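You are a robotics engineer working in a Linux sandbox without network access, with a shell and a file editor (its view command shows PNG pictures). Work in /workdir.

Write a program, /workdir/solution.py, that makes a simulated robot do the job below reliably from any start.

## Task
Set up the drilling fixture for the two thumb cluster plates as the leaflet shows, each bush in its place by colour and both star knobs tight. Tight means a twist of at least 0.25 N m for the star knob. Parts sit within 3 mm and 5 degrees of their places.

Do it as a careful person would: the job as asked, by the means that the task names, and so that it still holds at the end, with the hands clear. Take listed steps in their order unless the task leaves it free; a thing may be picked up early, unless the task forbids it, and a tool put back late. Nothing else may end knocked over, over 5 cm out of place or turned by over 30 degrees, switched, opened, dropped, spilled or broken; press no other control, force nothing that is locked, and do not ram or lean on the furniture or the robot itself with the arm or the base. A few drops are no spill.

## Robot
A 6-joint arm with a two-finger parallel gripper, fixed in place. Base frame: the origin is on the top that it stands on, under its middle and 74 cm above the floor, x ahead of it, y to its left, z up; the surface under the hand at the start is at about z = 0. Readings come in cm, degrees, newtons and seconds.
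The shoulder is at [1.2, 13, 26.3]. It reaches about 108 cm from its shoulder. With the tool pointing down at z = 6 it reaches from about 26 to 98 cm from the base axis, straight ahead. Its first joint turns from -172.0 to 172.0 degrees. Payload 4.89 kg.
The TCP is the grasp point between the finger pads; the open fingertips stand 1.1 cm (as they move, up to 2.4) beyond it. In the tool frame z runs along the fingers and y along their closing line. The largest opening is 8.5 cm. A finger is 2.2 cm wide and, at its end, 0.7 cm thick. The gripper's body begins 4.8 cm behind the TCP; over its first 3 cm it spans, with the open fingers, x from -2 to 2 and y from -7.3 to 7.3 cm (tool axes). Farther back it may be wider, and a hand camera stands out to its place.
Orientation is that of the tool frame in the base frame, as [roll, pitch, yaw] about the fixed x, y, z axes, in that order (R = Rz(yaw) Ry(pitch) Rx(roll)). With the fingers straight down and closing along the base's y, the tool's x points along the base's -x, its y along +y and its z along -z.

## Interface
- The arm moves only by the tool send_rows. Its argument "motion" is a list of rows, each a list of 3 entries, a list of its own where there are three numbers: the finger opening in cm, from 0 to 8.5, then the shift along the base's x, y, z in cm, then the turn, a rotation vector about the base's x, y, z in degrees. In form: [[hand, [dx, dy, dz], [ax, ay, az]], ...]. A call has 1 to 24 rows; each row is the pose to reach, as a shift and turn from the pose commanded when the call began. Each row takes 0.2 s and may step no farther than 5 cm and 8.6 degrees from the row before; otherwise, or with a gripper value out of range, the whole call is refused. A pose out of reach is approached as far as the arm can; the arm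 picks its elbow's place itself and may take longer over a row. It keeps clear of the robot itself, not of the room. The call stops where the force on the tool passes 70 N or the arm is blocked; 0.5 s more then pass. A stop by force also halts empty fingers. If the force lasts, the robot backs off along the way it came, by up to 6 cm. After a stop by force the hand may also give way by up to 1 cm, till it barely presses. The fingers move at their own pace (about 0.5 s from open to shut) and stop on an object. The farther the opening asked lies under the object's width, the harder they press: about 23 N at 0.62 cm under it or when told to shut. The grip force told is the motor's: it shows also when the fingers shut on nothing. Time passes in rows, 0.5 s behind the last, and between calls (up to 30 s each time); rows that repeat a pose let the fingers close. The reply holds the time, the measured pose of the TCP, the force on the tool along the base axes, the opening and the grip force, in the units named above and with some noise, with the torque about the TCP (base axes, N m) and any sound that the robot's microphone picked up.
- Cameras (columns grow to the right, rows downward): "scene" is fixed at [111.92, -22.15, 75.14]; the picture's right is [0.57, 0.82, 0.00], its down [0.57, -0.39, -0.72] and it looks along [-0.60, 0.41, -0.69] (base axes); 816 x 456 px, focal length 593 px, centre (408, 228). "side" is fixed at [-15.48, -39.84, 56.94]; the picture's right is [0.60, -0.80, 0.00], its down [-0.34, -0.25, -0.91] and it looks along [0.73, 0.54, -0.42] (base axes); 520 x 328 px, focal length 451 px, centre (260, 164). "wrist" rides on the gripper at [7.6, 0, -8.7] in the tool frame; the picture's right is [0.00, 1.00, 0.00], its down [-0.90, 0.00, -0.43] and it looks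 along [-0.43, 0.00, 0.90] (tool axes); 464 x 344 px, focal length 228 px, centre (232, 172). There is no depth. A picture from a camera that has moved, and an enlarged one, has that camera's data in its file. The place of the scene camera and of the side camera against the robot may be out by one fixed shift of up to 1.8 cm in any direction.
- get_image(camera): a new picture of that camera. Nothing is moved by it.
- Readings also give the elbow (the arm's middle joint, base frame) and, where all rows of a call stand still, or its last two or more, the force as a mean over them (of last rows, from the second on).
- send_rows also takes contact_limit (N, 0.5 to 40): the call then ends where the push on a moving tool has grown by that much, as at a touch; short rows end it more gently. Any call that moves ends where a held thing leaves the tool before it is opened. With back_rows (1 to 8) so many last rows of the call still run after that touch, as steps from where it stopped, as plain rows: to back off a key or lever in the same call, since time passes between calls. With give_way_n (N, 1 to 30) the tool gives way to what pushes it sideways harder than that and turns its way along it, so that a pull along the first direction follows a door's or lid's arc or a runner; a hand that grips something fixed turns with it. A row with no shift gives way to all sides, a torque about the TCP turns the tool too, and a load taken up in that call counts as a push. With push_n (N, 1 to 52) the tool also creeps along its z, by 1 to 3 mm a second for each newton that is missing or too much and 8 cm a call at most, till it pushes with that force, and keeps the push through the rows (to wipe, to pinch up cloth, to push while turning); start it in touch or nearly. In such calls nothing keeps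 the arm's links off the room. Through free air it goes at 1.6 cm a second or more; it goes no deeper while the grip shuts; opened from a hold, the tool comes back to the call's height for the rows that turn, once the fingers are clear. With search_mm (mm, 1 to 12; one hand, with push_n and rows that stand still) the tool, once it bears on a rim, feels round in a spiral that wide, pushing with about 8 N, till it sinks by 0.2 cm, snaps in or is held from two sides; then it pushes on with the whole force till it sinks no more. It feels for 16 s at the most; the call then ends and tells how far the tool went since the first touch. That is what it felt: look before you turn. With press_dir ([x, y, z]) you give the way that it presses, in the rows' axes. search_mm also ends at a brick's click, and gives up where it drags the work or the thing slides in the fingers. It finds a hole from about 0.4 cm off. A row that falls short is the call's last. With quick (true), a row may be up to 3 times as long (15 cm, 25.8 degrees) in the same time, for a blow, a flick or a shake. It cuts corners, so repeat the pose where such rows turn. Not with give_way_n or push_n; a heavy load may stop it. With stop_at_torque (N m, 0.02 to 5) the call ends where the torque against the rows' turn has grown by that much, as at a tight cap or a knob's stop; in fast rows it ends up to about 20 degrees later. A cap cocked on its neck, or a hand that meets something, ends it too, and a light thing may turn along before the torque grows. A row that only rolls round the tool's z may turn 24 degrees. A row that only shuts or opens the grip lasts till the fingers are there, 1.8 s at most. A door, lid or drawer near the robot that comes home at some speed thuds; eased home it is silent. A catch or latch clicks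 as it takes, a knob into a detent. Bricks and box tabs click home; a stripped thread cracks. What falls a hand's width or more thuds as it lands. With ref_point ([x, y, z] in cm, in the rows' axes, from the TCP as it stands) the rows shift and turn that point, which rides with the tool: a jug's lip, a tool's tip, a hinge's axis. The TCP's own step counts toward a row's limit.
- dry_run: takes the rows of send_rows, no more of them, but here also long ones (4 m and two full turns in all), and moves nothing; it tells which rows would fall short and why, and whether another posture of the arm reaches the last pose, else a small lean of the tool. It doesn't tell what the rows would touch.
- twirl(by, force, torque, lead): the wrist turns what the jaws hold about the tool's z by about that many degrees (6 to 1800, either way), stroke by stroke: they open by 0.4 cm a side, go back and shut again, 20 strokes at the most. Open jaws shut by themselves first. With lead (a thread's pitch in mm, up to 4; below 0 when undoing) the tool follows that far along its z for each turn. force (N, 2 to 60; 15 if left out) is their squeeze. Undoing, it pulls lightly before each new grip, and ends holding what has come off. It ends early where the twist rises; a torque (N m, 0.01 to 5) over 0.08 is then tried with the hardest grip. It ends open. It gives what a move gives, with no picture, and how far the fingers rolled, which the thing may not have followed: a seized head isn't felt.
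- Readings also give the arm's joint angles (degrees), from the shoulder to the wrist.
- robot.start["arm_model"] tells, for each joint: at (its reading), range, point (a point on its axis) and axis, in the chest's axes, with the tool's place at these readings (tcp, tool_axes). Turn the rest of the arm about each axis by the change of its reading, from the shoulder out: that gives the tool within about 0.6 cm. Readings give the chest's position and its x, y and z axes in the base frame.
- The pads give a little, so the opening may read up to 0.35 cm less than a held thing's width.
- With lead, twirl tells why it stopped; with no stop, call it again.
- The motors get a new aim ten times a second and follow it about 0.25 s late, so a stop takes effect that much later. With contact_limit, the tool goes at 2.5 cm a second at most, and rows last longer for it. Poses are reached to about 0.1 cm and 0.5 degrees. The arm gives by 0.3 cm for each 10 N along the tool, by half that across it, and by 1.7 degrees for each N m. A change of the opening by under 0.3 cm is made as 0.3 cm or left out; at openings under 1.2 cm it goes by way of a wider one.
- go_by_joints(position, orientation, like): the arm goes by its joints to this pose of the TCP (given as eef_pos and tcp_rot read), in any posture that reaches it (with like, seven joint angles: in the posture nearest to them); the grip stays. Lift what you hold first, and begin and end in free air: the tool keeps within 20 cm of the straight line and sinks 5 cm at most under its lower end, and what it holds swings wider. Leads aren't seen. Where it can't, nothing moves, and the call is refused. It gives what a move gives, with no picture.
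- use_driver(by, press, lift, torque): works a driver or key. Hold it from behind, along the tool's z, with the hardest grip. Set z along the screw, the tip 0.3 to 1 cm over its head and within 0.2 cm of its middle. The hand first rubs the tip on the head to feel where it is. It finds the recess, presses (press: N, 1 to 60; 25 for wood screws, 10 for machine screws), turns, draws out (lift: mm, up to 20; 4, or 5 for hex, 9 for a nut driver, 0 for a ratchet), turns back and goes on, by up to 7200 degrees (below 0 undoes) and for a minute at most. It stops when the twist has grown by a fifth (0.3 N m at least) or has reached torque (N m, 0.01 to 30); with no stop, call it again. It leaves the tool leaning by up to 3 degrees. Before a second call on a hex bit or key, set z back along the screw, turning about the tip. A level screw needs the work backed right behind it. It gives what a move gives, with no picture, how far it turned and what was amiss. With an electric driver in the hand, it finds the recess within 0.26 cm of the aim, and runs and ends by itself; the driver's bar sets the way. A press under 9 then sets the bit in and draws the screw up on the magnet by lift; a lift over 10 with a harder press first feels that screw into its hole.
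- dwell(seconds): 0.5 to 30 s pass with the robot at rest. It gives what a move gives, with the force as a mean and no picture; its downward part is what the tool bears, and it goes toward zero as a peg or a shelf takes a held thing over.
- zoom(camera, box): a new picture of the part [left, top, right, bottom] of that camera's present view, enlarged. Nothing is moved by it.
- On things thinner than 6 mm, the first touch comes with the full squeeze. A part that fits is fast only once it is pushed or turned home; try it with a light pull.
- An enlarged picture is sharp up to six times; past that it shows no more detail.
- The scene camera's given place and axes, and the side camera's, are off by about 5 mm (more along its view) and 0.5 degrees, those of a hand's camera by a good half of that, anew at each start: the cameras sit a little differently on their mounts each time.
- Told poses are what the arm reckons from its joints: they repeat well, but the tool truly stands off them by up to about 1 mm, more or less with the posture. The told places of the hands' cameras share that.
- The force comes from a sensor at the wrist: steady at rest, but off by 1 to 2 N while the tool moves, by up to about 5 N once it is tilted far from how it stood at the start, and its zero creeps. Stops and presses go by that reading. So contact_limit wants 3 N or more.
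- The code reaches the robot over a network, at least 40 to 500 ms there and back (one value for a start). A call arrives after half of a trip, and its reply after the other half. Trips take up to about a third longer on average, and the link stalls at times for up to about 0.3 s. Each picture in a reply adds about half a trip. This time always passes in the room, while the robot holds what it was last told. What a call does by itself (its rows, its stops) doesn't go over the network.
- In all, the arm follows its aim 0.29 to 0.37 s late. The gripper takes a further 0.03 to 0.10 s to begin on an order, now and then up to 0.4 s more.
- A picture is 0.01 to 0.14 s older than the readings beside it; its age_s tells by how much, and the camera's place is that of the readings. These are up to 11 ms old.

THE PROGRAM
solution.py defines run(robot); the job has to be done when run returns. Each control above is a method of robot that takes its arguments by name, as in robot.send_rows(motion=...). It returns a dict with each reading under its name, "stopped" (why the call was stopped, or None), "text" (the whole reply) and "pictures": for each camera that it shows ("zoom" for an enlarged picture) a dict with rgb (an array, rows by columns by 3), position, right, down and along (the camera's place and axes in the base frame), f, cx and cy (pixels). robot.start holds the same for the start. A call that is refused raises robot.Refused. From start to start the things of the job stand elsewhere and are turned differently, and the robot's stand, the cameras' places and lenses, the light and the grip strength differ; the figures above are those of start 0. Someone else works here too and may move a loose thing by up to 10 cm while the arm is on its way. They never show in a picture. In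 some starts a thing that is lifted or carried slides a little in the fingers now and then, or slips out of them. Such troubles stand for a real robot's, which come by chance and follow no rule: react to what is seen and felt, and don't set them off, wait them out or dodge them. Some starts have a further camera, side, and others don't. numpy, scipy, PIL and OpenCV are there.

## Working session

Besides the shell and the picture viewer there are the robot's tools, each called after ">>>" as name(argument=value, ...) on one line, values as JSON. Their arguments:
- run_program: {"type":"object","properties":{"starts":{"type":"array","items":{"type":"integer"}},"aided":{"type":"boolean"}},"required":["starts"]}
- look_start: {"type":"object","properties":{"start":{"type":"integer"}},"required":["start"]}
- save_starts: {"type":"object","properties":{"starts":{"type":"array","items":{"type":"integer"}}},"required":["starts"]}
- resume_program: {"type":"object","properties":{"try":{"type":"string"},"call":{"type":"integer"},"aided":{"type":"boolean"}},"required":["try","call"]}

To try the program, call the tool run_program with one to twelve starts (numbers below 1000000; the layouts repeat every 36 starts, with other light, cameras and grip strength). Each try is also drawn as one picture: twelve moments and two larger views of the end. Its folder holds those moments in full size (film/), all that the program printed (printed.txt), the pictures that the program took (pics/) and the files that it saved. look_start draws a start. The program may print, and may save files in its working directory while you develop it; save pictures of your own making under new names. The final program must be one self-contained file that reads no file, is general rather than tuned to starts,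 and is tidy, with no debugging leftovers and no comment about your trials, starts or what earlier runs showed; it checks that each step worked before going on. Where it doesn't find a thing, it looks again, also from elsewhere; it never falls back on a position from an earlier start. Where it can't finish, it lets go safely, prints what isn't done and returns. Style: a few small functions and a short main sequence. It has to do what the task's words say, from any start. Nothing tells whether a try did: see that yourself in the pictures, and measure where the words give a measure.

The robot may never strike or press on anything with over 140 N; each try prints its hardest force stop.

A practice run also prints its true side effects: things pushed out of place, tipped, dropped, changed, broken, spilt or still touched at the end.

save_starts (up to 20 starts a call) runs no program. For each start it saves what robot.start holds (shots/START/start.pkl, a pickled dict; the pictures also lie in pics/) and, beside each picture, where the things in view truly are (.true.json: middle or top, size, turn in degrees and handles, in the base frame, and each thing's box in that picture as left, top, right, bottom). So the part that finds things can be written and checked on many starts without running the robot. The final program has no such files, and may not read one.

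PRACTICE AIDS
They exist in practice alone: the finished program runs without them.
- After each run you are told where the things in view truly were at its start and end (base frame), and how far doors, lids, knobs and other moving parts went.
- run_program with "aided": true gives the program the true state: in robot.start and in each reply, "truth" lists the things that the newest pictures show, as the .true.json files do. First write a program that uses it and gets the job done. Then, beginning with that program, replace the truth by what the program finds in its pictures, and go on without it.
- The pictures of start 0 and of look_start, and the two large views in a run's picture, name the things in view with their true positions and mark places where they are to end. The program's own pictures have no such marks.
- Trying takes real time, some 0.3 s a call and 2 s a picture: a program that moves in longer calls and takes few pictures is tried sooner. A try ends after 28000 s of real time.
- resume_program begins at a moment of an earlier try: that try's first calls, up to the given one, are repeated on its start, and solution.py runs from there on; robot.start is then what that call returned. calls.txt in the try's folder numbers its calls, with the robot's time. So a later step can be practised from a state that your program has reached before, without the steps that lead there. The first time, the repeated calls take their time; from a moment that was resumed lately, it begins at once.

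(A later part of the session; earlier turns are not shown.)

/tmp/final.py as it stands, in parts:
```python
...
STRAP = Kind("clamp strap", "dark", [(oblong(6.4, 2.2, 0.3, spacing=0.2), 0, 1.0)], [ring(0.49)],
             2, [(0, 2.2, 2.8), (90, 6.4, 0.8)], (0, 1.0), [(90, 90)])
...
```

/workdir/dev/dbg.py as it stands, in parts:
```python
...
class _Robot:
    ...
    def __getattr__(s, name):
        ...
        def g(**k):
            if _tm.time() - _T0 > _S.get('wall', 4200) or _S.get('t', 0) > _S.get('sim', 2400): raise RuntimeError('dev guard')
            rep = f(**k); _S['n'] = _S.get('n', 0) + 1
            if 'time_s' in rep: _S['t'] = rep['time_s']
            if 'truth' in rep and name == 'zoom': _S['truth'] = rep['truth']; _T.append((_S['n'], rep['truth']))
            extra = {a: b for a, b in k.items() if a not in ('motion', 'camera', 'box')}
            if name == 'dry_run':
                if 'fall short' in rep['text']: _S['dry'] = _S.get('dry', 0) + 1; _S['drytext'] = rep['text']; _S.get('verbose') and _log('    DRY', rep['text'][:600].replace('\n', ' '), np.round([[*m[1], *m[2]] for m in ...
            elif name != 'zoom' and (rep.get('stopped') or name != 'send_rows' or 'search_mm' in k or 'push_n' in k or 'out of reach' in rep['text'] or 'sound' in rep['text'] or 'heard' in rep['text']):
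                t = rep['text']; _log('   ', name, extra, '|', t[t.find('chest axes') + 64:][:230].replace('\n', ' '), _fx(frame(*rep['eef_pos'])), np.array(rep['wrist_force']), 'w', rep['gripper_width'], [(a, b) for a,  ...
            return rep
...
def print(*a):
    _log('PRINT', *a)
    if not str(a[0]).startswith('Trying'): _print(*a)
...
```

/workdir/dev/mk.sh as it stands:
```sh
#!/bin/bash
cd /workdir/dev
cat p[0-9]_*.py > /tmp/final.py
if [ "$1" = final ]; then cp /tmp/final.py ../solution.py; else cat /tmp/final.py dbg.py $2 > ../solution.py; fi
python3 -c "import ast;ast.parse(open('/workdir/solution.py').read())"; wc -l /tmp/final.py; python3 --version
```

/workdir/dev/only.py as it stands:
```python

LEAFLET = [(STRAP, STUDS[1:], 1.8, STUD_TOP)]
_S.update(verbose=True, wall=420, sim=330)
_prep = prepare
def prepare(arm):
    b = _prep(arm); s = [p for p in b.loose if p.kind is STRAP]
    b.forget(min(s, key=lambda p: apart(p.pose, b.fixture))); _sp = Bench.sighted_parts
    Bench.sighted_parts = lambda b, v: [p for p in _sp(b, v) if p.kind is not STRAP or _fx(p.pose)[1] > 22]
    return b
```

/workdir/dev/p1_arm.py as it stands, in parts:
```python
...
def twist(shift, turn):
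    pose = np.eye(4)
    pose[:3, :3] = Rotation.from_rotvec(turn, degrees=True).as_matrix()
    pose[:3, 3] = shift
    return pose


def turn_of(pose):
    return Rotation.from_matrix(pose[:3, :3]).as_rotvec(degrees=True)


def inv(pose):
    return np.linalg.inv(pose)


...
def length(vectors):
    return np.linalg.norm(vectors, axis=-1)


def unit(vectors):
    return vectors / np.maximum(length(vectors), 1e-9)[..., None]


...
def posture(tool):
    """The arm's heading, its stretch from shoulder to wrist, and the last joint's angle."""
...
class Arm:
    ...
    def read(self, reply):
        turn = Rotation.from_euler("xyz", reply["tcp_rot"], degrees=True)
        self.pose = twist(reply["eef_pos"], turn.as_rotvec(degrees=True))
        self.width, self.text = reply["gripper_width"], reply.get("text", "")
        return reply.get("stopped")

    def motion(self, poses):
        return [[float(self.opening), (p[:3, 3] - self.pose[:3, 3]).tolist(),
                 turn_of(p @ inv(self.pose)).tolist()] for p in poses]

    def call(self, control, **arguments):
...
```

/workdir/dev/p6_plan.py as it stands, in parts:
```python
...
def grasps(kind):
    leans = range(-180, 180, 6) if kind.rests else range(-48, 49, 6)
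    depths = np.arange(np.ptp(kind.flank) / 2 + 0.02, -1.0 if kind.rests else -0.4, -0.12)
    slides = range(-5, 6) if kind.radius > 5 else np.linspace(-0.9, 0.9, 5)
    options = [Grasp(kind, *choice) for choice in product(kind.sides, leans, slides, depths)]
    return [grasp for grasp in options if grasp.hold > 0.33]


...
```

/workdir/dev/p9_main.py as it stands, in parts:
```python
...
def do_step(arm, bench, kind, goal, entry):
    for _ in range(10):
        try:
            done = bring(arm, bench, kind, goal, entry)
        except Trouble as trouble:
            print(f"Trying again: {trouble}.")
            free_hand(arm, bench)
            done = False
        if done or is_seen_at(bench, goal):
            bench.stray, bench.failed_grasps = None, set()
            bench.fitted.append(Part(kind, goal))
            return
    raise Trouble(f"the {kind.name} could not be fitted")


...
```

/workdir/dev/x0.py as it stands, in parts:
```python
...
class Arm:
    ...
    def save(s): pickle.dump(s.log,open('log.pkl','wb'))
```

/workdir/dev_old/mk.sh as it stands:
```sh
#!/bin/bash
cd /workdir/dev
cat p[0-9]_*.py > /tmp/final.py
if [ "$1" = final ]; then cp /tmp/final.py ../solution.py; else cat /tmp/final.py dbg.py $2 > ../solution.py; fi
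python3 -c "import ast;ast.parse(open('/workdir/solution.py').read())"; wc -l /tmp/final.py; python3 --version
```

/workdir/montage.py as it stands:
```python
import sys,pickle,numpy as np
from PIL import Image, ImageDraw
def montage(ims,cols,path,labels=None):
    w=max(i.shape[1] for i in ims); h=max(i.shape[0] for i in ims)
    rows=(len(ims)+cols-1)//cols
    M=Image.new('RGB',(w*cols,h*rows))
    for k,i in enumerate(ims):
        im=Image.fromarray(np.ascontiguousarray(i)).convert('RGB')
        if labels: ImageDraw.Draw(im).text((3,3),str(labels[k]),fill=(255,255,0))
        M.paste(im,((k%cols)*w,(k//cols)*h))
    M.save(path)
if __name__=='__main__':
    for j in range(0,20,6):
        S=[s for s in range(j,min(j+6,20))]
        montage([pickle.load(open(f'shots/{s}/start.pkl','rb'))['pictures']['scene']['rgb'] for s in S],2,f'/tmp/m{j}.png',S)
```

```bash
cd /workdir/dev; python3 - <<'E'
from devlib import *
import os
for s in (0,5,18):
    f=f'/workdir/shots/{s}/start.pkl'
    if not os.path.exists(f): continue
    S=pickle.load(open(f,'rb'))
    print([ (k,v) for k,v in S.items() if 'joint' in k])
    m=S['arm_model']
    print([(j['at'],j['range']) for j in m['joints']] if 'joints' in m else m)
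    T=twist(S['eef_pos'],Rotation.from_euler('xyz',S['tcp_rot'],degrees=True).as_rotvec(degrees=True)); print(posture(T))
E
grep -h DRY ../runs/024_start54/log.txt | sed 's/.*(row [0-9]*: //; s/short by.*cm and//; s/\[\[.*//' | sed 's/[0-9.]* degrees//' | sort | uniq -c; grep -ho "joint [0-9] at its end\|would fall short.\{0,90\}" ../runs/02[0-3]*/log.txt | sed 's/.*(row [0-9]*: //' | cut -c1-40 | sort | uniq -c | sort -rn | head
```

```text
[('joint angles', [20.2, -9.0, 0.0, 116.2, 107.1, 90.0, 20.1])]
{'at': [20.16, -9.01, 0.0, 116.16, 107.07, 90.02, 20.07], 'range': [[-170.0, 170.0], [-95.0, 112.0], [0.0, 0.0], [2.0, 164.0], [-66.0, 273.0], [-170.0, 170.0], [-175.0, 175.0]], 'point': [[6.0, 0.0, 0.0], [1.24, 12.95, 0.0], [1.24, 12.95, 0.0], [-0.49, -1.64, 41.98], [34.67, 11.27, 30.42], [30.3, 23.19, 30.42], [39.67, 26.63, 20.41]], 'axis': [[0.0, 0.0, 1.0], [-0.3446, 0.9387, 0.0], [0.0, 0.0, 0.0], [-0.3446, 0.9387, 0.0], [0.3446, -0.9387, 0.0], [-0.9387, -0.3446, 0.0013], [-0.0011, -0.0009, -1.0]], 'slides': [False, False, False, False, False, False, False], 'tcp': [39.66, 26.62, 6.2], 'tool_axes': [[-1.0, -0.0015, 0.0011], [-0.0015, 1.0, -0.0009], [-0.0011, -0.0009, -1.0]]}
(np.float64(20.19010300449698), np.float64(43.29903135403072), np.float64(20.090074852609607))
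[('joint angles', [44.8, 14.2, 0.0, 93.1, 107.3, 90.0, 44.8])]
{'at': [44.78, 14.21, 0.0, 93.1, 107.3, 89.99, 44.79], 'range': [[-170.0, 170.0], [-95.0, 112.0], [0.0, 0.0], [2.0, 164.0], [-66.0, 273.0], [-170.0, 170.0], [-175.0, 175.0]], 'point': [[6.0, 0.0, 0.0], [-3.72, 9.8, 0.0], [-3.72, 9.8, 0.0], [12.91, 7.84, 41.2], [39.48, 34.2, 29.54], [30.53, 43.22, 29.54], [37.63, 50.26, 19.54]], 'axis': [[0.0, 0.0, 1.0], [-0.7044, 0.7098, 0.0], [0.0, 0.0, 0.0], [-0.7044, 0.7098, 0.0], [0.7044, -0.7098, 0.0], [-0.7098, -0.7044, 0.0002], [-0.0002, 0.0, -1.0]], 'slides': [False, False, False, False, False, False, False], 'tcp': [37.62, 50.26, 5.33], 'tool_axes': [[-1.0, 0.0002, 0.0002], [0.0002, 1.0, 0.0], [-0.0002, 0.0, -1.0]]}
(np.float64(44.83217727468825), np.float64(56.24144493917626), np.float64(44.832177274688256))
[('joint angles', [3.7, 9.5, 0.0, 103.7, 113.1, 90.0, 3.7])]
{'at': [3.71, 9.47, 0.0, 103.67, 113.12, 89.98, 3.7], 'range': [[-170.0, 170.0], [-95.0, 112.0], [0.0, 0.0], [2.0, 164.0], [-66.0, 273.0], [-170.0, 170.0], [-175.0, 175.0]], 'point': [[6.0, 0.0, 0.0], [5.11, 13.77, 0.0], [5.11, 13.77, 0.0], [12.93, 1.15, 41.92], [48.9, 3.49, 26.52], [48.08, 16.16, 26.52], [58.05, 16.81, 16.52]], 'axis': [[0.0, 0.0, 1.0], [-0.0648, 0.9979, 0.0], [0.0, 0.0, 0.0], [-0.0648, 0.9979, 0.0], [0.0648, -0.9979, 0.0], [-0.9979, -0.0648, 0.0004], [-0.0004, 0.0003, -1.0]], 'slides': [False, False, False, False, False, False, False], 'tcp': [58.05, 16.81, 2.31], 'tool_axes': [[-1.0, -0.0002, 0.0004], [-0.0002, 1.0, 0.0003], [-0.0004, 0.0003, -1.0]]}
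(np.float64(3.782852765480719), np.float64(50.54606958820133), np.float64(3.782852765480712))
     12 joint 3 at its end (1 is at the shoulder);  ; another posture of the arm reaches the last pose) 
     89 joint 6 at its end (1 is at the shoulder);  ; another posture of the arm reaches the last pose) 
      1 the arm would meet the robot's body; sho
```

```bash
cd /workdir/dev; python3 - <<'E'
def sub(f,a,b):
    s=open(f).read(); assert s.count(a)==1,(f,a,s.count(a)); open(f,'w').write(s.replace(a,b))
sub('p1_arm.py','''        return [[float(self.opening), (p[:3, 3] - self.pose[:3, 3]).tolist(),
                 turn_of(p @ inv(self.pose)).tolist()] for p in poses]
''','''        """The rows for these poses; their turns run on past half a circle without a jump."""
        rows, last = [], np.zeros(3)
        for pose in poses:
            turn = turn_of(pose @ inv(self.pose))
            last = min((turn, turn - 360 * unit(turn)), key=lambda t: length(t - last))
            rows.append([float(self.opening), (pose - self.pose)[:3, 3].tolist(), last.tolist()])
        return rows
''')
sub('p6_plan.py',"""    slides = range(-5, 6) if kind.radius > 5 else np.linspace(-0.9, 0.9, 5)
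""","""    slides = range(-5, 6) if kind.radius > 5 else np.linspace(-0.9, 0.9, 5)
    slides = (-2, -1.2, -0.6, 0, 0.6, 1.2, 2) if kind is STRAP else slides
""")
sub('p9_main.py','''        except Trouble as trouble:
            print(f"Trying again: {trouble}.")
''','''        except Impasse:
            raise
        except Trouble as trouble:
            print(f"Trying again: {trouble}.")
''')
sub('dbg.py',"_S.get('sim', 2400)","_S.get('sim', 2400)")
E
sed -i 's/wall=420, sim=330/wall=300, sim=130/' only.py; cat >> only.py <<'E'
def seat(*a): pass
E
./mk.sh dev only.py
```

```text
1600 /tmp/final.py
Python 3.13.15
```

>>> run_program(starts=[54], aided=true)

```text
start 54: the program ran to its end; ended at 131 s after 94 calls; force stops 0; side effects: none; picture: runs/025_start54/film.png
truly, at the start (base frame, cm): backing board middle [33.1, -37.4, 0.5], turned 152.0 degrees; thumb cluster plate middle [33.2, -9.0, 1.6], turned -51.0 degrees; thumb cluster plate middle [40.2, -3.1, 1.6], turned -49.0 degrees; drill template middle [65.8, -24.4, 0.5], turned -56.0 degrees; wide drill bush middle [49.4, -40.4, 1.0], turned -102.0 degrees; narrow drill bush middle [48.6, -48.8, 1.0], turned 62.0 degrees; narrow drill bush middle [57.3, -45.2, 1.0], turned 95.0 degrees; wide drill bush middle [70.0, -48.0, 1.6], turned -46.0 degrees; locating pin middle [67.5, -39.2, 3.0], turned -46.0 degrees; clamp strap middle [83.4, -33.5, 0.5], turned -73.0 degrees; clamp washer middle [73.1, -45.0, 2.2], turned -46.0 degrees; locating pin middle [70.3, -42.1, 3.0], turned -46.0 degrees; clamp strap middle [90.8, -24.0, 0.5], turned -96.0 degrees; clamp washer middle [75.9, -47.9, 2.2], turned -46.0 degrees; star knob middle [84.1, -44.6, 1.3], turned -39.0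 degrees; star knob middle [79.2, -38.7, 1.3], turned -68.0 degrees
truly, at the end (base frame, cm): backing board middle [33.1, -37.4, 0.5], turned 152.0 degrees; thumb cluster plate middle [33.2, -9.0, 1.6], turned -51.0 degrees; thumb cluster plate middle [40.2, -3.1, 1.6], turned -49.0 degrees; drill template middle [65.8, -24.4, 0.5], turned -56.0 degrees; wide drill bush middle [49.4, -40.4, 1.0], turned -102.0 degrees; narrow drill bush middle [48.6, -48.8, 1.0], turned 62.0 degrees; narrow drill bush middle [57.3, -45.2, 1.0], turned 95.0 degrees; wide drill bush middle [70.0, -48.0, 1.6], turned -46.0 degrees; locating pin middle [67.5, -39.2, 3.0], turned -46.0 degrees; clamp strap middle [83.4, -33.5, 0.5], turned -73.0 degrees; clamp washer middle [73.1, -45.0, 2.2], turned -46.0 degrees; locating pin middle [70.3, -42.1, 3.0], turned -46.0 degrees; clamp strap middle [47.1, -60.8, 0.5], turned -149.0 degrees; clamp washer middle [75.9, -47.9, 2.2], turned -46.0 degrees; star knob middle [84.1, -44.6, 1.3], turned -39.0 degrees; star knob middle [79.2, -38.7, 1.3], turned -68.0 degrees
ution.py", line 1514, in carry_out
    take_hold(arm, bench, part, take)
    ~~~~~~~~~^^^^^^^^^^^^^^^^^^^^^^^^
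  File "solution.py", line 1380, in take_hold
    pose, share = fit(kind, take.pose, [bench.camera.close_up(kind, take.pose)],
                                        ~~~~~~~~~~~~~~~~~~~~~^^^^^^^^^^^^^^^^^
  File "solution.py", line 284, in close_up
    return self.take(*(middle - half), *(middle + half))
           ~~~~~~~~~^^^^^^^^^^^^^^^^^^^^^^^^^^^^^^^^^^^^
  File "solution.py", line 268, in take
    reply = self.arm.robot.zoom(camera="wrist", box=[float(side) for side in box])
  File "solution.py", line 1617, in g
    if _tm.time() - _T0 > _S.get('wall', 4200) or _S.get('t', 0) > _S.get('sim', 2400): raise RuntimeError('dev guard')
                                                                                        ^^^^^^^^^^^^^^^^^^^^^^^^^^^^^^^
RuntimeError: dev guard

t=131 retries=1 hunts=1 rss=252MB
```

```bash
cd /workdir; sed -n '13,40p' runs/025_start54/log.txt | cut -c1-260
```

```text
  56.2 c47     near [('clamp strap', [26.2, 28.8, -0.0], 0.98)]
  56.2 c48     plan clamp strap [26.17 28.75 -0.  ] tilt 0 to [ 9.8 -0.   1.8] 0 cpu 1.7 dry 0 slant 0/0 tool [-2.    0.    2.62] take 0.4/3.40 leave 0.0/3.40
  68.6 c53       fit take_hold clamp strap share 0.00 d [ 0.47 -0.35  0.  ] rot [ 0.    0.   -0.02]
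  68.6 c53   PRINT Trying again: the clamp strap is no longer where it was.
  80.8 c61     near [('clamp strap', [32.8, 31.1, -0.0], 0.76)]
  80.8 c61     plan clamp strap [32.8  31.11 -0.  ] tilt 0 to [ 9.8 -0.   1.8] 0 cpu 0.9 dry 0 None
  80.8 c62     plan clamp strap [32.8  31.11 -0.  ] tilt 0 to [ 21.17 -28.17  -0.  ] 0 cpu 0.8 dry 0 slant 12/12 tool [ 0.   -0.36  2.19] take 0.5/7.60 leave 0.4/7.60
  90.0 c66       fit take_hold clamp strap share 0.60 d [-0.14  0.02  0.  ] rot [ 0.    0.   -0.27]
  93.3 c68       lower missing -0.04 w 7.60
 106.8 c75       send_rows {'contact_limit': 4} | stopped in row 9: the force on the tool changed by as much as was asked; the commanded pose now lies on the row's line, as far along as the tool got [ 20.82 -28.06   2.21] [-0.6 -0.7  1.2] w 6.39 []
 106.8 c75       lower missing 0.14 w 6.39
 124.2 c90     HUNT clamp strap at [ 21.18 -28.15   2.  ] cpu 2 ('mid', array([ 47.08, -60.8 ,   0.44]), 'fx', array([ 21.29, -28.18,   0.44]), 'tilt 0 share 0.98') truth [([83.4, -33.5, 0.5], 0), ([47.1, -60.8, 0.5], 0)]
 124.2 c91     plan clamp strap [ 21.29 -28.18  -0.06] tilt 0 to [ 9.8 -0.   1.8] 0 cpu 0.4 dry 0 slant 0/0 tool [0.   0.   2.74] take 0.3/3.40 leave 0.0/3.40
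 130.7 c94   Traceback (most recent call last):
  File "solution.py", line 1670, in run
    _run(_Robot(robot))
    ~~~~^^^^^^^^^^^^^^^
  File "solution.py", line 1596, in run
    do_step(arm, bench, kind, bench.fixture @ place, entry)
    ~~~~~~~^^^^^^^^^^^^^^^^^^^^^^^^^^^^^^^^^^^^^^^^^^^^^^^^
  File "solution.py", line 1632, in g
    r = f(*a, **k); after(r, a, _tm.process_time() - t); return r
  File "solution.py", line 1575, in do_step
    done = bring(arm, bench, kind, goal, entry)
  File "solution.py", line 1540, in bring
    return carry_out(arm, bench, part, way, entry)
  File "solution.py", line 1514, in carry_out
    take_hold(arm, bench, part, take)
```

```bash
cd /workdir/dev; ./mk.sh dev
```

```text
1600 /tmp/final.py
Python 3.13.15
```

>>> run_program(starts=[20,21,22,23,24,25,26,27])

```text
start 20: the program ran to its end; ended at 1026 s after 436 calls; force stops 3, the hardest at 70 N; side effects: none; picture: runs/026_start20/film.png
truly, at the start (base frame, cm): backing board middle [52.7, 6.5, 0.5], turned -45.0 degrees; thumb cluster plate middle [32.5, 9.7, 1.6], turned -36.0 degrees; thumb cluster plate middle [37.7, 17.2, 1.6], turned -34.0 degrees; drill template middle [67.4, -8.8, 0.5], turned -46.0 degrees; wide drill bush middle [43.8, -25.8, 1.0], turned 80.0 degrees; narrow drill bush middle [74.8, -24.2, 1.0], turned 55.0 degrees; narrow drill bush middle [55.3, -35.1, 1.0], turned -1.0 degrees; wide drill bush middle [69.5, -33.7, 1.6], turned -45.0 degrees; locating pin middle [67.0, -24.9, 3.0], turned -45.0 degrees; clamp strap middle [58.1, -42.7, 0.5], turned -131.0 degrees; clamp washer middle [72.6, -30.6, 2.2], turned -45.0 degrees; locating pin middle [69.8, -27.8, 3.0], turned -45.0 degrees; clamp strap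 middle [79.9, -18.4, 0.5], turned -56.0 degrees; clamp washer middle [75.5, -33.4, 2.2], turned -45.0 degrees; star knob middle [81.8, -28.6, 1.3], turned 97.0 degrees; star knob middle [86.0, -22.8, 1.3], turned 147.0 degrees
truly, at the end (base frame, cm): backing board middle [52.0, -11.7, 2.3], turned -45.0 degrees; thumb cluster plate middle [52.1, -11.7, 2.8], turned -45.0 degrees; thumb cluster plate middle [52.1, -11.7, 3.1], turned -45.0 degrees; drill template middle [52.1, -11.7, 3.8], turned -45.0 degrees; wide drill bush middle [48.6, -10.0, 4.3], turned 64.0 degrees; narrow drill bush middle [51.7, -13.1, 4.3], turned 131.0 degrees; narrow drill bush middle [52.0, -9.7, 4.3], turned 14.0 degrees; wide drill bush middle [55.1, -12.9, 4.3], turned -90.0 degrees; locating pin middle [49.0, -6.7, 2.8], turned -47.0 degrees; clamp strap middle [59.0, -18.6, 4.8], turned -44.0 degrees; clamp washer middle [45.1, -4.8, 5.5], turned -45.0 degrees; locating pin middle [54.9, -16.4, 2.8], turned -46.0 degrees; clamp strap middle [45.1, -4.7, 4.8], turned -45.0 degrees; clamp washer middle [58.9, -18.5, 5.5], turned -45.0 degrees; star knob middle [45.0, -4.7, 7.0], turned -107.0 degrees; star knob middle [58.9, -18.6, 7.0], turned -34.0 degrees
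t=1026 retries=0 hunts=0 rss=177MB

start 21: the program ran to its end; ended at 505 s after 322 calls; force stops 0; side effects: none; picture: runs/026_start21/film.png
truly, at the start (base frame, cm): backing board middle [51.6, 6.0, 0.5], turned -45.0 degrees; thumb cluster plate middle [22.3, 6.8, 1.6], turned -77.0 degrees; thumb cluster plate middle [31.2, 9.0, 1.6], turned -75.0 degrees; drill template middle [67.3, -12.6, 0.5], turned -44.0 degrees; wide drill bush middle [65.6, -22.7, 1.0], turned 149.0 degrees; narrow drill bush middle [48.9, -30.8, 1.0], turned 83.0 degrees; narrow drill bush middle [54.2, -46.3, 1.0], turned -132.0 degrees; wide drill bush middle [70.8, -37.8, 1.6], turned -45.0 degrees; locating pin middle [68.4, -29.0, 3.0], turned -45.0 degrees; clamp strap middle [77.9, -24.9, 0.5], turned 142.0 degrees; clamp washer middle [74.0, -34.7, 2.2], turned -45.0 degrees; locating pin middle [71.2, -31.9, 3.0], turned -45.0 degrees; clamp strap middle [93.2, -11.8, 0.5], turned 33.0 degrees; clamp washer middle [76.8, -37.6, 2.2], turned -45.0 degrees; star knob middle [83.1, -16.3, 1.3], turned -18.0 degrees; star knob middle [81.5, -32.0, 1.3], turned -40.0 degrees
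truly, at the end (base frame, cm): backing board middle [52.0, -11.7, 2.3], turned -45.0 degrees; thumb cluster plate middle [52.0, -11.6, 2.9], turned -45.0 degrees; thumb cluster plate middle [43.0, 1.3, 3.8], turned -61.0 degrees; drill template middle [67.3, -12.6, 0.5], turned -44.0 degrees; wide drill bush middle [65.6, -22.7, 1.0], turned 149.0 degrees; narrow drill bush middle [48.9, -30.8, 1.0], turned 83.0 degrees; narrow drill bush middle [54.2, -46.3, 1.0], turned -132.0 degrees; wide drill bush middle [70.8, -37.8, 1.6], turned -45.0 degrees; locating pin middle [49.1, -6.7, 2.8], turned -46.0 degrees; clamp strap middle [77.9, -24.9, 0.5], turned 142.0 degrees; clamp washer middle [74.0, -34.7, 2.2], turned -45.0 degrees; locating pin middle [54.9, -16.4, 2.8], turned -45.0 degrees; clamp strap middle [93.2, -11.8, 0.5], turned 33.0 degrees; clamp washer middle [76.8, -37.6, 2.2], turned -45.0 degrees; star knob middle [83.1, -16.3, 1.3], turned -18.0 degrees; star knob middle [81.5, -32.0, 1.3], turned -40.0 degrees
Stopped: no thumb cluster plate was found that can be taken. Not fitted: thumb cluster plate, drill template, gold bush, gold bush, black bush, black bush, clamp strap, clamp strap, clamp washer, clamp washer, star knob, star knob.
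t=505 retries=1 hunts=8 rss=293MB

start 22: the program ran to its end; ended at 23 s after 23 calls; force stops 0; side effects: none; picture: runs/026_start22/film.png
truly, at the start (base frame, cm): backing board middle [37.9, 41.5, 0.5], turned 1.0 degrees; thumb cluster plate middle [21.8, 22.5, 1.6], turned 19.0 degrees; thumb cluster plate middle [18.7, 31.1, 1.6], turned 21.0 degrees; drill template middle [58.4, 40.2, 0.5], turned -6.0 degrees; wide drill bush middle [74.0, 25.3, 1.6], turned 0.0 degrees; narrow drill bush middle [56.1, 17.2, 1.0], turned 5.0 degrees; narrow drill bush middle [77.6, 10.1, 1.0], turned -50.0 degrees; wide drill bush middle [72.8, 8.5, 1.0], turned -20.0 degrees; locating pin middle [70.0, 29.7, 3.0], turned 0.0 degrees; clamp strap middle [71.8, 36.4, 0.5], turned 146.0 degrees; clamp washer middle [78.0, 29.7, 2.2], turned 0.0 degrees; locating pin middle [74.0, 29.7, 3.0], turned 0.0 degrees; clamp strap middle [76.4, 47.9, 0.5], turned 158.0 degrees; clamp washer middle [82.0, 29.7, 2.2], turned 0.0 degrees; star knob middle [82.3, 39.5, 1.3], turned 24.0 degrees; star knob middle [80.2, 58.5, 1.3], turned -54.0 degrees
truly, at the end (base frame, cm): backing board middle [37.9, 41.5, 0.5], turned 1.0 degrees; thumb cluster plate middle [21.8, 22.5, 1.6], turned 19.0 degrees; thumb cluster plate middle [18.7, 31.1, 1.6], turned 21.0 degrees; drill template middle [58.4, 40.2, 0.5], turned -6.0 degrees; wide drill bush middle [74.0, 25.3, 1.6], turned 0.0 degrees; narrow drill bush middle [56.1, 17.2, 1.0], turned 5.0 degrees; narrow drill bush middle [77.6, 10.1, 1.0], turned -50.0 degrees; wide drill bush middle [72.8, 8.5, 1.0], turned -20.0 degrees; locating pin middle [70.0, 29.7, 3.0], turned 0.0 degrees; clamp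 strap middle [71.8, 36.4, 0.5], turned 146.0 degrees; clamp washer middle [78.0, 29.7, 2.2], turned 0.0 degrees; locating pin middle [74.0, 29.7, 3.0], turned 0.0 degrees; clamp strap middle [76.4, 47.9, 0.5], turned 158.0 degrees; clamp washer middle [82.0, 29.7, 2.2], turned 0.0 degrees; star knob middle [82.3, 39.5, 1.3], turned 24.0 degrees; star knob middle [80.2, 58.5, 1.3], turned -54.0 degrees
Stopped: the fixture's base was not found. Not fitted: locating pin, locating pin, backing board, thumb cluster plate, thumb cluster plate, drill template, gold bush, gold bush, black bush, black bush, clamp strap, clamp strap, clamp washer, clamp washer, star knob, star knob.
t=23 retries=0 hunts=0 rss=168MB

start 23: the program ran to its end; ended at 927 s after 476 calls; force stops 0; side effects: none; picture: runs/026_start23/film.png
truly, at the start (base frame, cm): backing board middle [49.0, 28.1, 0.5], turned -1.0 degrees; thumb cluster plate middle [31.9, 18.1, 1.6], turned 15.0 degrees; thumb cluster plate middle [29.3, 26.9, 1.6], turned 17.0 degrees; drill template middle [68.1, 29.2, 0.5], turned -12.0 degrees; wide drill bush middle [75.4, 6.1, 1.0], turned -97.0 degrees; narrow drill bush middle [69.9, 5.8, 1.0], turned 36.0 degrees; narrow drill bush middle [88.6, -3.1, 1.0], turned -117.0 degrees; wide drill bush middle [87.9, 15.3, 1.6], turned 0.0 degrees; locating pin middle [79.9, 19.7, 3.0], turned 0.0 degrees; clamp strap middle [90.7, 39.5, 0.5], turned 80.0 degrees; clamp washer middle [87.9, 19.7, 2.2], turned 0.0 degrees; locating pin middle [83.9, 19.7, 3.0], turned 0.0 degrees; clamp strap middle [91.0, 5.6, 0.5], turned 122.0 degrees; clamp washer middle [91.9, 19.7, 2.2], turned 0.0 degrees; star knob middle [98.0, 22.6, 1.3], turned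 -167.0 degrees; star knob middle [84.3, 29.2, 1.3], turned 32.0 degrees
truly, at the end (base frame, cm): backing board middle [59.9, 18.5, 2.3], turned 0.0 degrees; thumb cluster plate middle [59.8, 18.5, 2.9], turned 0.0 degrees; thumb cluster plate middle [59.9, 18.5, 3.1], turned 0.0 degrees; drill template middle [59.8, 18.5, 3.8], turned 0.0 degrees; wide drill bush middle [56.3, 17.2, 4.3], turned -112.0 degrees; narrow drill bush middle [58.5, 19.9, 4.3], turned 52.0 degrees; narrow drill bush middle [60.7, 17.3, 4.3], turned -12.0 degrees; wide drill bush middle [62.9, 19.8, 4.3], turned -45.0 degrees; locating pin middle [54.3, 19.9, 2.8], turned 15.0 degrees; clamp strap middle [69.6, 18.5, 4.8], turned 1.0 degrees; clamp washer middle [50.0, 18.5, 5.5], turned 1.0 degrees; locating pin middle [65.3, 17.2, 2.8], turned 0.0 degrees; clamp strap middle [50.0, 18.5, 4.8], turned -180.0 degrees; clamp washer middle [69.6, 18.5, 5.5], turned 0.0 degrees; star knob middle [69.7, 18.5, 7.0], turned 140.0 degrees; star knob middle [50.1, 18.5, 7.0], turned -13.0 degrees
t=927 retries=0 hunts=1 rss=270MB

start 24: the program ran to its end; ended at 424 s after 430 calls; force stops 0; side effects: none; picture: runs/026_start24/film.png
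truly, at the start (base frame, cm): backing board middle [36.1, -34.7, 0.5], turned 115.0 degrees; thumb cluster plate middle [18.4, -9.3, 1.6], turned -107.0 degrees; thumb cluster plate middle [27.2, -11.8, 1.6], turned -105.0 degrees; drill template middle [35.3, -56.0, 0.5], turned 59.0 degrees; wide drill bush middle [23.6, -65.3, 1.0], turned 94.0 degrees; narrow drill bush middle [18.7, -58.5, 1.0], turned 149.0 degrees; narrow drill bush middle [7.7, -72.5, 1.0], turned 45.0 degrees; wide drill bush middle [-0.8, -56.0, 1.0], turned -27.0 degrees; locating pin middle [10.8, -48.7, 3.0], turned -85.0 degrees; clamp strap middle [46.4, -70.8, 0.5], turned 121.0 degrees; clamp washer middle [11.6, -56.7, 2.2], turned -85.0 degrees; locating pin middle [11.2, -52.7, 3.0], turned -85.0 degrees; clamp strap middle [50.6, -64.1, 0.5], turned 10.0 degrees; clamp washer middle [11.9, -60.7, 2.2], turned -85.0 degrees; star knob middle [26.7, -71.5, 1.3], turned -118.0 degrees; star knob middle [39.2, -73.7, 1.3], turned 71.0 degrees
truly, at the end (base frame, cm): backing board middle [36.1, -34.7, 0.5], turned 115.0 degrees; thumb cluster plate middle [18.4, -9.3, 1.6], turned -107.0 degrees; thumb cluster plate middle [27.2, -11.8, 1.6], turned -105.0 degrees; drill template middle [35.3, -56.0, 0.5], turned 59.0 degrees; wide drill bush middle [23.6, -65.3, 1.0], turned 94.0 degrees; narrow drill bush middle [18.7, -58.5, 1.0], turned 149.0 degrees; narrow drill bush middle [7.7, -72.5, 1.0], turned 45.0 degrees; wide drill bush middle [-0.8, -56.0, 1.0], turned -27.0 degrees; locating pin middle [24.9, -34.4, 2.8], turned -60.0 degrees; clamp strap middle [46.4, -70.8, 0.5], turned 121.0 degrees; clamp washer middle [11.6, -56.7, 2.2], turned -85.0 degrees; locating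 pin middle [22.2, -45.4, 2.8], turned -75.0 degrees; clamp strap middle [50.6, -64.1, 0.5], turned 10.0 degrees; clamp washer middle [11.9, -60.7, 2.2], turned -85.0 degrees; star knob middle [26.7, -71.5, 1.3], turned -118.0 degrees; star knob middle [39.2, -73.7, 1.3], turned 71.0 degrees
Stopped: no backing board was found that can be taken. Not fitted: backing board, thumb cluster plate, thumb cluster plate, drill template, gold bush, gold bush, black bush, black bush, clamp strap, clamp strap, clamp washer, clamp washer, star knob, star knob.
t=424 retries=0 hunts=7 rss=283MB

start 25: the program ran to its end; ended at 1034 s after 454 calls; force stops 0; side effects: none; picture: runs/026_start25/film.png
truly, at the start (base frame, cm): backing board middle [54.5, 1.8, 0.5], turned 128.0 degrees; thumb cluster plate middle [30.0, 9.0, 1.6], turned -73.0 degrees; thumb cluster plate middle [38.8, 11.9, 1.6], turned -71.0 degrees; drill template middle [68.6, -9.9, 0.5], turned -48.0 degrees; wide drill bush middle [40.1, -31.5, 1.0], turned 180.0 degrees; narrow drill bush middle [50.6, -27.0, 1.0], turned 23.0 degrees; narrow drill bush middle [59.7, -47.2, 1.0], turned 107.0 degrees; wide drill bush middle [69.5, -33.7, 1.6], turned -45.0 degrees; locating pin middle [67.0, -24.9, 3.0], turned -45.0 degrees; clamp strap middle [88.5, -22.0, 0.5], turned -152.0 degrees; clamp washer middle [72.6, -30.6, 2.2], turned -45.0 degrees; locating pin middle [69.8, -27.8, 3.0], turned -45.0 degrees; clamp strap middle [56.3, -40.2, 0.5], turned 21.0 degrees; clamp washer middle [75.5, -33.4, 2.2], turned -45.0 degrees; star knob middle [81.5, -36.0, 1.3], turned -123.0 degrees; star knob middle [77.5, -26.1, 1.3], turned -1.0 degrees
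truly, at the end (base frame, cm): backing board middle [52.0, -11.6, 2.2], turned -45.0 degrees; thumb cluster plate middle [52.0, -11.6, 3.1], turned -45.0 degrees; thumb cluster plate middle [52.0, -11.6, 2.8], turned -45.0 degrees; drill template middle [52.0, -11.6, 3.8], turned -45.0 degrees; wide drill bush middle [48.5, -10.0, 4.3], turned 178.0 degrees; narrow drill bush middle [51.9, -9.6, 4.3], turned 39.0 degrees; narrow drill bush middle [51.7, -13.0, 4.3], turned -163.0 degrees; wide drill bush middle [55.0, -12.8, 4.3], turned -90.0 degrees; locating pin middle [49.0, -6.7, 2.8], turned -45.0 degrees; clamp strap middle [58.9, -18.6, 4.8], turned 135.0 degrees; clamp washer middle [45.1, -4.8, 5.5], turned -45.0 degrees; locating pin middle [54.9, -16.4, 2.8], turned -45.0 degrees; clamp strap middle [45.1, -4.7, 4.8], turned -45.0 degrees; clamp washer middle [58.8, -18.6, 5.5], turned -45.0 degrees; star knob middle [58.9, -18.6, 7.0], turned -163.0 degrees; star knob middle [45.0, -4.7, 7.0], turned 166.0 degrees
t=1034 retries=1 hunts=0 rss=176MB

start 26: the program ran to its end; ended at 1007 s after 469 calls; force stops 0; side effects: none; picture: runs/026_start26/film.png
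truly, at the start (base frame, cm): backing board middle [42.6, 2.3, 0.5], turned -2.0 degrees; thumb cluster plate middle [33.8, 20.1, 1.6], turned 17.0 degrees; thumb cluster plate middle [30.9, 28.9, 1.6], turned 20.0 degrees; drill template middle [59.3, 30.6, 0.5], turned 1.0 degrees; wide drill bush middle [88.3, 13.7, 1.0], turned -82.0 degrees; narrow drill bush middle [73.0, 1.0, 1.6], turned 10.0 degrees; narrow drill bush middle [92.8, 28.5, 1.0], turned -154.0 degrees; wide drill bush middle [80.9, 2.3, 1.6], turned 10.0 degrees; locating pin middle [72.3, 5.4, 3.0], turned 10.0 degrees; clamp strap middle [84.8, 28.6, 0.5], turned -38.0 degrees; clamp washer middle [80.2, 6.7, 2.2], turned 10.0 degrees; locating pin middle [76.2, 6.0, 3.0], turned 10.0 degrees; clamp strap middle [72.6, 28.4, 0.5], turned -3.0 degrees; clamp washer middle [84.1, 7.3, 2.2], turned 10.0 degrees; star knob middle [85.4, 37.6, 1.3], turned 68.0 degrees; star knob middle [94.7, 39.1, 1.3], turned -4.0 degrees
truly, at the end (base frame, cm): backing board middle [60.1, 18.5, 2.3], turned 0.0 degrees; thumb cluster plate middle [60.1, 18.5, 2.9], turned 0.0 degrees; thumb cluster plate middle [60.1, 18.5, 3.1], turned 0.0 degrees; drill template middle [60.1, 18.5, 3.8], turned 0.0 degrees; wide drill bush middle [63.1, 19.8, 4.3], turned -82.0 degrees; narrow drill bush middle [58.7, 19.8, 4.3], turned 40.0 degrees; narrow drill bush middle [60.9, 17.2, 4.3], turned -78.0 degrees; wide drill bush middle [56.5, 17.2, 4.3], turned 24.0 degrees; locating pin middle [65.5, 17.2, 2.8], turned 11.0 degrees; clamp strap middle [69.9, 18.6, 4.8], turned 0.0 degrees; clamp washer middle [50.2, 18.5, 5.5], turned 11.0 degrees; locating pin middle [54.5, 19.9, 2.8], turned 11.0 degrees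; clamp strap middle [50.3, 18.5, 4.8], turned 0.0 degrees; clamp washer middle [69.8, 18.5, 5.5], turned 10.0 degrees; star knob middle [50.2, 18.5, 7.0], turned -128.0 degrees; star knob middle [69.8, 18.5, 7.0], turned -71.0 degrees
t=1007 retries=0 hunts=1 rss=271MB

start 27: the program ran to its end; ended at 1073 s after 522 calls; force stops 0; side effects: none; picture: runs/026_start27/film.png
truly, at the start (base frame, cm): backing board middle [63.5, -3.9, 0.5], turned 150.0 degrees; thumb cluster plate middle [31.1, -0.6, 1.6], turned -81.0 degrees; thumb cluster plate middle [40.2, 1.1, 1.6], turned -79.0 degrees; drill template middle [46.9, -28.8, 0.5], turned 175.0 degrees; wide drill bush middle [75.2, -39.3, 1.6], turned -45.0 degrees; narrow drill bush middle [56.7, -45.0, 1.0], turned 139.0 degrees; narrow drill bush middle [73.4, -53.9, 1.0], turned -178.0 degrees; wide drill bush middle [81.8, -28.2, 1.0], turned 107.0 degrees; locating pin middle [75.5, -33.3, 3.0], turned -45.0 degrees; clamp strap middle [89.5, -29.2, 0.5], turned 18.0 degrees; clamp washer middle [81.2, -38.9, 2.2], turned -45.0 degrees; locating pin middle [78.3, -36.1, 3.0], turned -45.0 degrees; clamp strap middle [76.9, -19.9, 0.5], turned -86.0 degrees; clamp washer middle [84.0, -41.8, 2.2], turned -45.0 degrees; star knob middle [94.3, -35.6, 1.3], turned -66.0 degrees; star knob middle [96.2, -24.5, 1.3], turned -58.0 degrees
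truly, at the end (base frame, cm): backing board middle [59.1, -18.7, 2.2], turned -45.0 degrees; thumb cluster plate middle [59.1, -18.7, 3.1], turned -45.0 degrees; thumb cluster plate middle [59.1, -18.7, 2.8], turned -45.0 degrees; drill template middle [59.1, -18.7, 3.8], turned -45.0 degrees; wide drill bush middle [62.1, -19.9, 4.3], turned -46.0 degrees; narrow drill bush middle [59.0, -16.8, 4.3], turned 155.0 degrees; narrow drill bush middle [58.7, -20.1, 4.3], turned -88.0 degrees; wide drill bush middle [55.6, -17.0, 4.3], turned 76.0 degrees; locating pin middle [56.1, -13.8, 2.8], turned -41.0 degrees; clamp strap middle [66.1, -25.6, 4.8], turned -45.0 degrees; clamp washer middle [52.1, -11.8, 5.5], turned -45.0 degrees; locating pin middle [62.0, -23.5, 2.8], turned -45.0 degrees; clamp strap middle [52.2, -11.7, 4.8], turned -45.0 degrees; clamp washer middle [66.0, -25.6, 5.5], turned -45.0 degrees; star knob middle [66.0, -25.6, 7.0], turned -101.0 degrees; star knob middle [52.1, -11.8, 7.0], turned -105.0 degrees
t=1072 retries=2 hunts=3 rss=287MB
```

```bash
cd /workdir; cat runs/026_start22/log.txt | cut -c1-220 | head; echo; grep -n "cal \|stock\|plan\|near\|HUNT" runs/026_start24/log.txt | cut -c1-250 | sed -n 1,24p; grep -o "easel.*" runs/026_start24/log.txt | head -2
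```

```text
  20.9 c22   PRINT Stopped: the fixture's base was not found. Not fitted: locating pin, locating pin, backing board, thumb cluster plate, thumb cluster plate, drill template, gold bush, gold bush, black bush, black bush,

2:  17.4 c19   stock 16 [('drill template', [15.8, 12.0, 0.0]), ('backing board', [-5.5, 12.8, 0.0]), ('thumb cluster plate', [-30.8, -5.2, 1.4]), ('thumb cluster plate', [-28.4, 3.7, 1.4]), ('star knob', [31.4, 3.3, 0.0]), ('star knob', [33.7, 16.0,
11:  36.7 c34   cal [ 23.45 -40.09   0.  ] -89.97 [0.35 0.11 0.22] [-0.05 -0.09 -0.34]
12:  36.7 c34   stock 18 [('drill template', [16.0, 11.7, -0.0]), ('backing board', [-5.3, 12.6, -0.0]), ('thumb cluster plate', [-30.7, -5.1, 1.4]), ('thumb cluster plate', [-28.2, 3.7, 1.4]), ('star knob', [31.5, 3.1, -0.0]), ('star knob', [33.7, 1
13:  46.3 c39     near [('gold bush', [16.0, -24.3, -0.0], 0.89), ('black bush', [18.5, -4.8, 0.0], 0.92), ('clamp washer', [16.7, -12.0, 2.0], 1.0), ('clamp washer', [20.6, -11.6, 2.0], 0.93), ('locating pin', [12.7, -12.3, 0.6], 1.0), ('locating pi
14:  46.3 c40     plan locating pin [  8.72 -12.7    0.6 ] tilt 0 to [-5.6  1.4  0.4] 0 cpu 0.5 dry 0 slant 0/0 tool [-0.  0.  5.] take 0.0/2.20 leave 0.0/2.20
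23:  77.1 c63     near [('gold bush', [25.2, 0.0, -0.0], 0.91), ('gold bush', [15.9, -24.3, -0.0], 0.86), ('black bush', [18.4, -4.8, -0.0], 0.89), ('black bush', [28.8, -16.1, 0.5], 1.0), ('clamp washer', [16.6, -12.0, 2.0], 1.0), ('clamp washer', [
24:  77.1 c64     plan locating pin [ 12.7  -12.33   0.6 ] tilt 0 to [ 5.4 -1.3  0.4] 0 cpu 0.2 dry 0 slant 0/0 tool [0. 0. 5.] take 0.0/2.20 leave 0.0/2.20
32: 108.4 c87     near [('backing board', [-5.3, 12.6, -0.0], 1.0)]
33: 108.4 c87     plan backing board [-5.32 12.63 -0.  ] tilt 0 to [-0.   0.   1.8] 0 cpu 1.3 dry 0 None
34: 108.4 c103    plan backing board [-5.32 12.63 -0.  ] tilt 0 to [ -2.5  -24.83  -0.  ] 0 cpu 4.2 dry 16 None
35: 108.4 c119    plan backing board [-5.32 12.63 -0.  ] tilt 0 to [  4.83 -30.17  -0.  ] 0 cpu 4.4 dry 16 None
36: 108.4 c135    plan backing board [-5.32 12.63 -0.  ] tilt 0 to [ -3.83 -32.83  -0.  ] 0 cpu 4.9 dry 16 None
37: 108.4 c135    plan backing board [-5.32 12.63 -0.  ] tilt 0 to [-0.   0.   1.8] 0 cpu 1.3 dry 0 None
38: 151.2 c151  stock 16 [('drill template', [16.0, 11.7, -0.0]), ('backing board', [-5.3, 12.6, -0.0]), ('thumb cluster plate', [-30.7, -5.1, 1.4]), ('thumb cluster plate', [-28.2, 3.7, 1.4]), ('star knob', [31.5, 3.1, -0.0]), ('star knob', [33.7, 1
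39: 159.9 c156    near [('backing board', [-5.3, 12.6, -0.0], 1.0)]
40: 159.9 c156    plan backing board [-5.31 12.63 -0.  ] tilt 0 to [-0.   0.   1.8] 0 cpu 1.0 dry 0 None
41: 159.9 c172    plan backing board [-5.31 12.63 -0.  ] tilt 0 to [ -2.5  -23.83  -0.  ] 0 cpu 4.3 dry 16 None
42: 159.9 c188    plan backing board [-5.31 12.63 -0.  ] tilt 0 to [  3.17 -29.83  -0.  ] 0 cpu 4.3 dry 16 None
43: 159.9 c204    plan backing board [-5.31 12.63 -0.  ] tilt 0 to [ -5.5 -33.5  -0. ] 0 cpu 4.7 dry 16 None
44: 159.9 c204    plan backing board [-5.31 12.63 -0.  ] tilt 0 to [-0.   0.   1.8] 0 cpu 1.2 dry 0 None
45: 201.3 c216    HUNT backing board at [ 14.88 -14.6    2.  ] cpu 3 None truth []
46: 219.5 c232  stock 14 [('drill template', [16.0, 11.7, -0.0]), ('backing board', [-5.4, 12.6, -0.0]), ('thumb cluster plate', [-28.3, 3.7, 1.4]), ('thumb cluster plate', [-30.7, -5.1, 1.4]), ('star knob', [31.5, 3.1, -0.0]), ('star knob', [33.7, 1
47: 228.9 c237    near [('backing board', [-5.3, 12.6, -0.0], 1.0)]
48: 228.9 c237    plan backing board [-5.31 12.64 -0.  ] tilt 0 to [-0.   0.   1.8] 0 cpu 1.0 dry 0 None
easel [-0.17 20.17  0.  ]
easel [ 0.17 19.83  0.  ]
```

```bash
cd /workdir; grep -n "" runs/026_start21/log.txt | sed -n '48,80p' | cut -c1-230; grep twirl runs/026_start20/log.txt | sed 's/{.*}//; s/(the readings.*measured one//' | cut -c1-260
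```

```text
48: 219.2 c147    near [('thumb cluster plate', [-34.1, -7.9, 1.4], 0.96)]
49: 219.2 c147    plan thumb cluster plate [-34.06  -7.95   1.4 ] tilt 0 to [0.  0.  2.7] 0 cpu 0.2 dry 0 None
50: 230.9 c154      lower missing -0.06 w 3.51
51: 236.3 c156    slide True
52: 242.2 c165      go_to False [-30.57  -3.3   21.41] cpu 0.1 would fall short: row 4, 5 (row 4: the arm would meet the robot's body; short by 0.5 cm and 2.0 degrees; no clear posture reaches the last pose from h
53: 254.9 c173    HUNT thumb cluster plate at [-30.88  -2.86   2.  ] cpu 4 ('mid', array([27.71,  7.98,  1.49]), 'fx', array([-31.11,  -3.3 ,   1.49]), 'tilt 0 share 0.91') truth []
54: 254.9 c174    plan thumb cluster plate [-31.11  -3.3    1.34] tilt 0 to [0.  0.  2.7] 0 cpu 0.5 dry 4 slant 36/36 tool [-0.98  0.    1.38] take 1.5/6.80 leave 3.5/6.80
55: 270.4 c179      fit take_hold thumb cluster plate share 0.90 d [-0.04  0.07  0.  ] rot [ 0.    0.   -0.03]
56: 274.1 c181      lower missing 0.08 w 6.83
57: 284.5 c188      fit look_in_hand thumb cluster plate share 0.85 d [ 0.14 -0.13  0.  ] rot [ 0.   -0.    0.13]
58: 284.5 c188      fit look_in_hand thumb cluster plate share 0.86 d [ 0.14 -0.12 -0.1 ] rot [-0.41 -0.76 -0.01]
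59: 290.4 c191      lower missing -0.07 w 5.59
60: 293.8 c194      fit is_seen_at thumb cluster plate share 0.90 d [-0.02  0.08  0.  ] rot [ 0.    0.   -0.46]
61: 293.8 c194  DONE thumb cluster plate
62: 316.5 c211  stock 11 [('drill template', [11.5, 10.1, 0.0]), ('star knob', [35.3, 6.4, 0.0]), ('star knob', [25.3, 18.7, 0.0]), ('clamp strap', [29.3, 28.9, 0.0]), ('clamp strap', [27.7, 8.9, 0.0]), ('gold bush', [31.9, -5.2, 
63: 342.1 c224    HUNT thumb cluster plate at [29.8  -3.09  2.  ] cpu 4 None truth []
64: 364.2 c240  stock 10 [('drill template', [11.6, 10.1, 0.0]), ('star knob', [35.3, 6.4, 0.0]), ('star knob', [25.3, 18.6, 0.0]), ('clamp strap', [29.3, 28.8, 0.0]), ('clamp strap', [27.7, 8.9, 0.0]), ('gold bush', [17.5, 1.8, -
65: 389.9 c253    HUNT thumb cluster plate at [30.14 -2.85  2.  ] cpu 4 None truth []
66: 408.2 c264    HUNT thumb cluster plate at [-8.  0.  2.] cpu 4 None truth []
67: 427.4 c276    HUNT thumb cluster plate at [8. 0. 2.] cpu 4 None truth []
68: 448.5 c288    HUNT thumb cluster plate at [26.  0.  2.] cpu 4 None truth []
69: 473.4 c308  stock 11 [('drill template', [11.5, 10.1, 0.0]), ('star knob', [25.3, 18.7, 0.0]), ('star knob', [35.3, 6.4, 0.0]), ('clamp strap', [29.3, 29.0, -0.0]), ('clamp strap', [27.7, 8.9, 0.0]), ('gold bush', [31.8, -5.2,
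70: 498.7 c321    HUNT thumb cluster plate at [29.85 -3.    2.  ] cpu 4 None truth []
71: 498.7 c321  PRINT Stopped: no thumb cluster plate was found that can be taken. Not fitted: thumb cluster plate, drill template, gold bush, gold bush, black bush, black bush, clamp strap, clamp strap, clamp washer, clamp washer
 694.0 c403      twirl  | fingers rolled: 1050.0 strokes: 7 [-9.82 -0.01  9.79] [-0.5 -0.3  0.8] w 5.68 []
 753.3 c404      twirl  | stops so far: 1, the hardest at 70 N stopped: the force on the tool passed its limit at 70 N  fingers rolled: 720.0 strokes: 5 [-9.82  0.    9.44] [-0.6 -0.8  0.8] w 3.81 []
 802.8 c405      twirl  | stops so far: 1, the hardest at 70 N fingers rolled: 562.0 strokes: 6 stopped: the twist at the wrist rose to the torque asked for [-9.82 -0.05  9.34] [-0.7 -0.6  0.5] w 5.68 []
 906.0 c429      twirl  | stops so far: 1, the hardest at 70 N fingers rolled: 1050.0 strokes: 7 [ 9.76 -0.01  9.88] [-0.6 -0.6  0.1] w 5.68 []
 971.5 c430      twirl  | stops so far: 1, the hardest at 70 N fingers rolled: 900.0 strokes: 6 [ 9.74 -0.04  9.6 ] [-0.2  0.   0.3] w 5.68 []
 981.2 c431      twirl  | stops so far: 2, the hardest at 70 N stopped: the force on the tool passed its limit at 70 N  fingers rolled: 0.0 strokes: 0 [ 9.76 -0.05  9.61] [-0.5 -0.9  0.3] w 3.81 []
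1007.6 c432      twirl  | stops so far: 3, the hardest at 70 N stopped: the force on the tool passed its limit at 70 N  fingers rolled: 360.0 strokes: 3 [ 9.75 -0.04  9.49] [-0.5 -0.9  1. ] w 3.81 []
1020.8 c433      twirl  | stops so far: 3, the hardest at 70 N fingers rolled: 18.0 strokes: 2 stopped: the twist at the wrist rose to the torque asked for [ 9.74 -0.03  9.5 ] [-0.6 -0.6  0.7] w 5.68 []
```

```bash
cd /workdir; ls runs/026_start22/pics; python3 -c "
from PIL import Image
import glob
fs=sorted(glob.glob('runs/026_start22/pics/*zoom.png'))[:4]
ims=[Image.open(f) for f in fs]+[Image.open('runs/026_start24/pics/000_scene.png').resize((612,342)),]
m=Image.new('RGB',(464*3,344*2))
for k,i in enumerate(ims[:4]): m.paste(i,((k%2)*464,(k//2)*344))
m.paste(Image.open('runs/026_start22/pics/000_scene.png').crop((150,0,750,456)).resize((464,344)),(928,0))
m.paste(Image.open('runs/026_start24/pics/000_scene.png').crop((150,0,750,456)).resize((464,344)),(928,344))
m.save('/tmp/m.png')"
```

```text
000_scene.json
000_scene.png
000_side.json
000_side.png
000_wrist.json
000_wrist.png
006_zoom.json
006_zoom.png
007_zoom.json
007_zoom.png
010_zoom.json
010_zoom.png
011_zoom.json
011_zoom.png
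015_zoom.json
015_zoom.png
016_zoom.json
016_zoom.png
019_zoom.json
019_zoom.png
020_zoom.json
020_zoom.png
024_zoom.json
024_zoom.png
025_zoom.json
025_zoom.png
```

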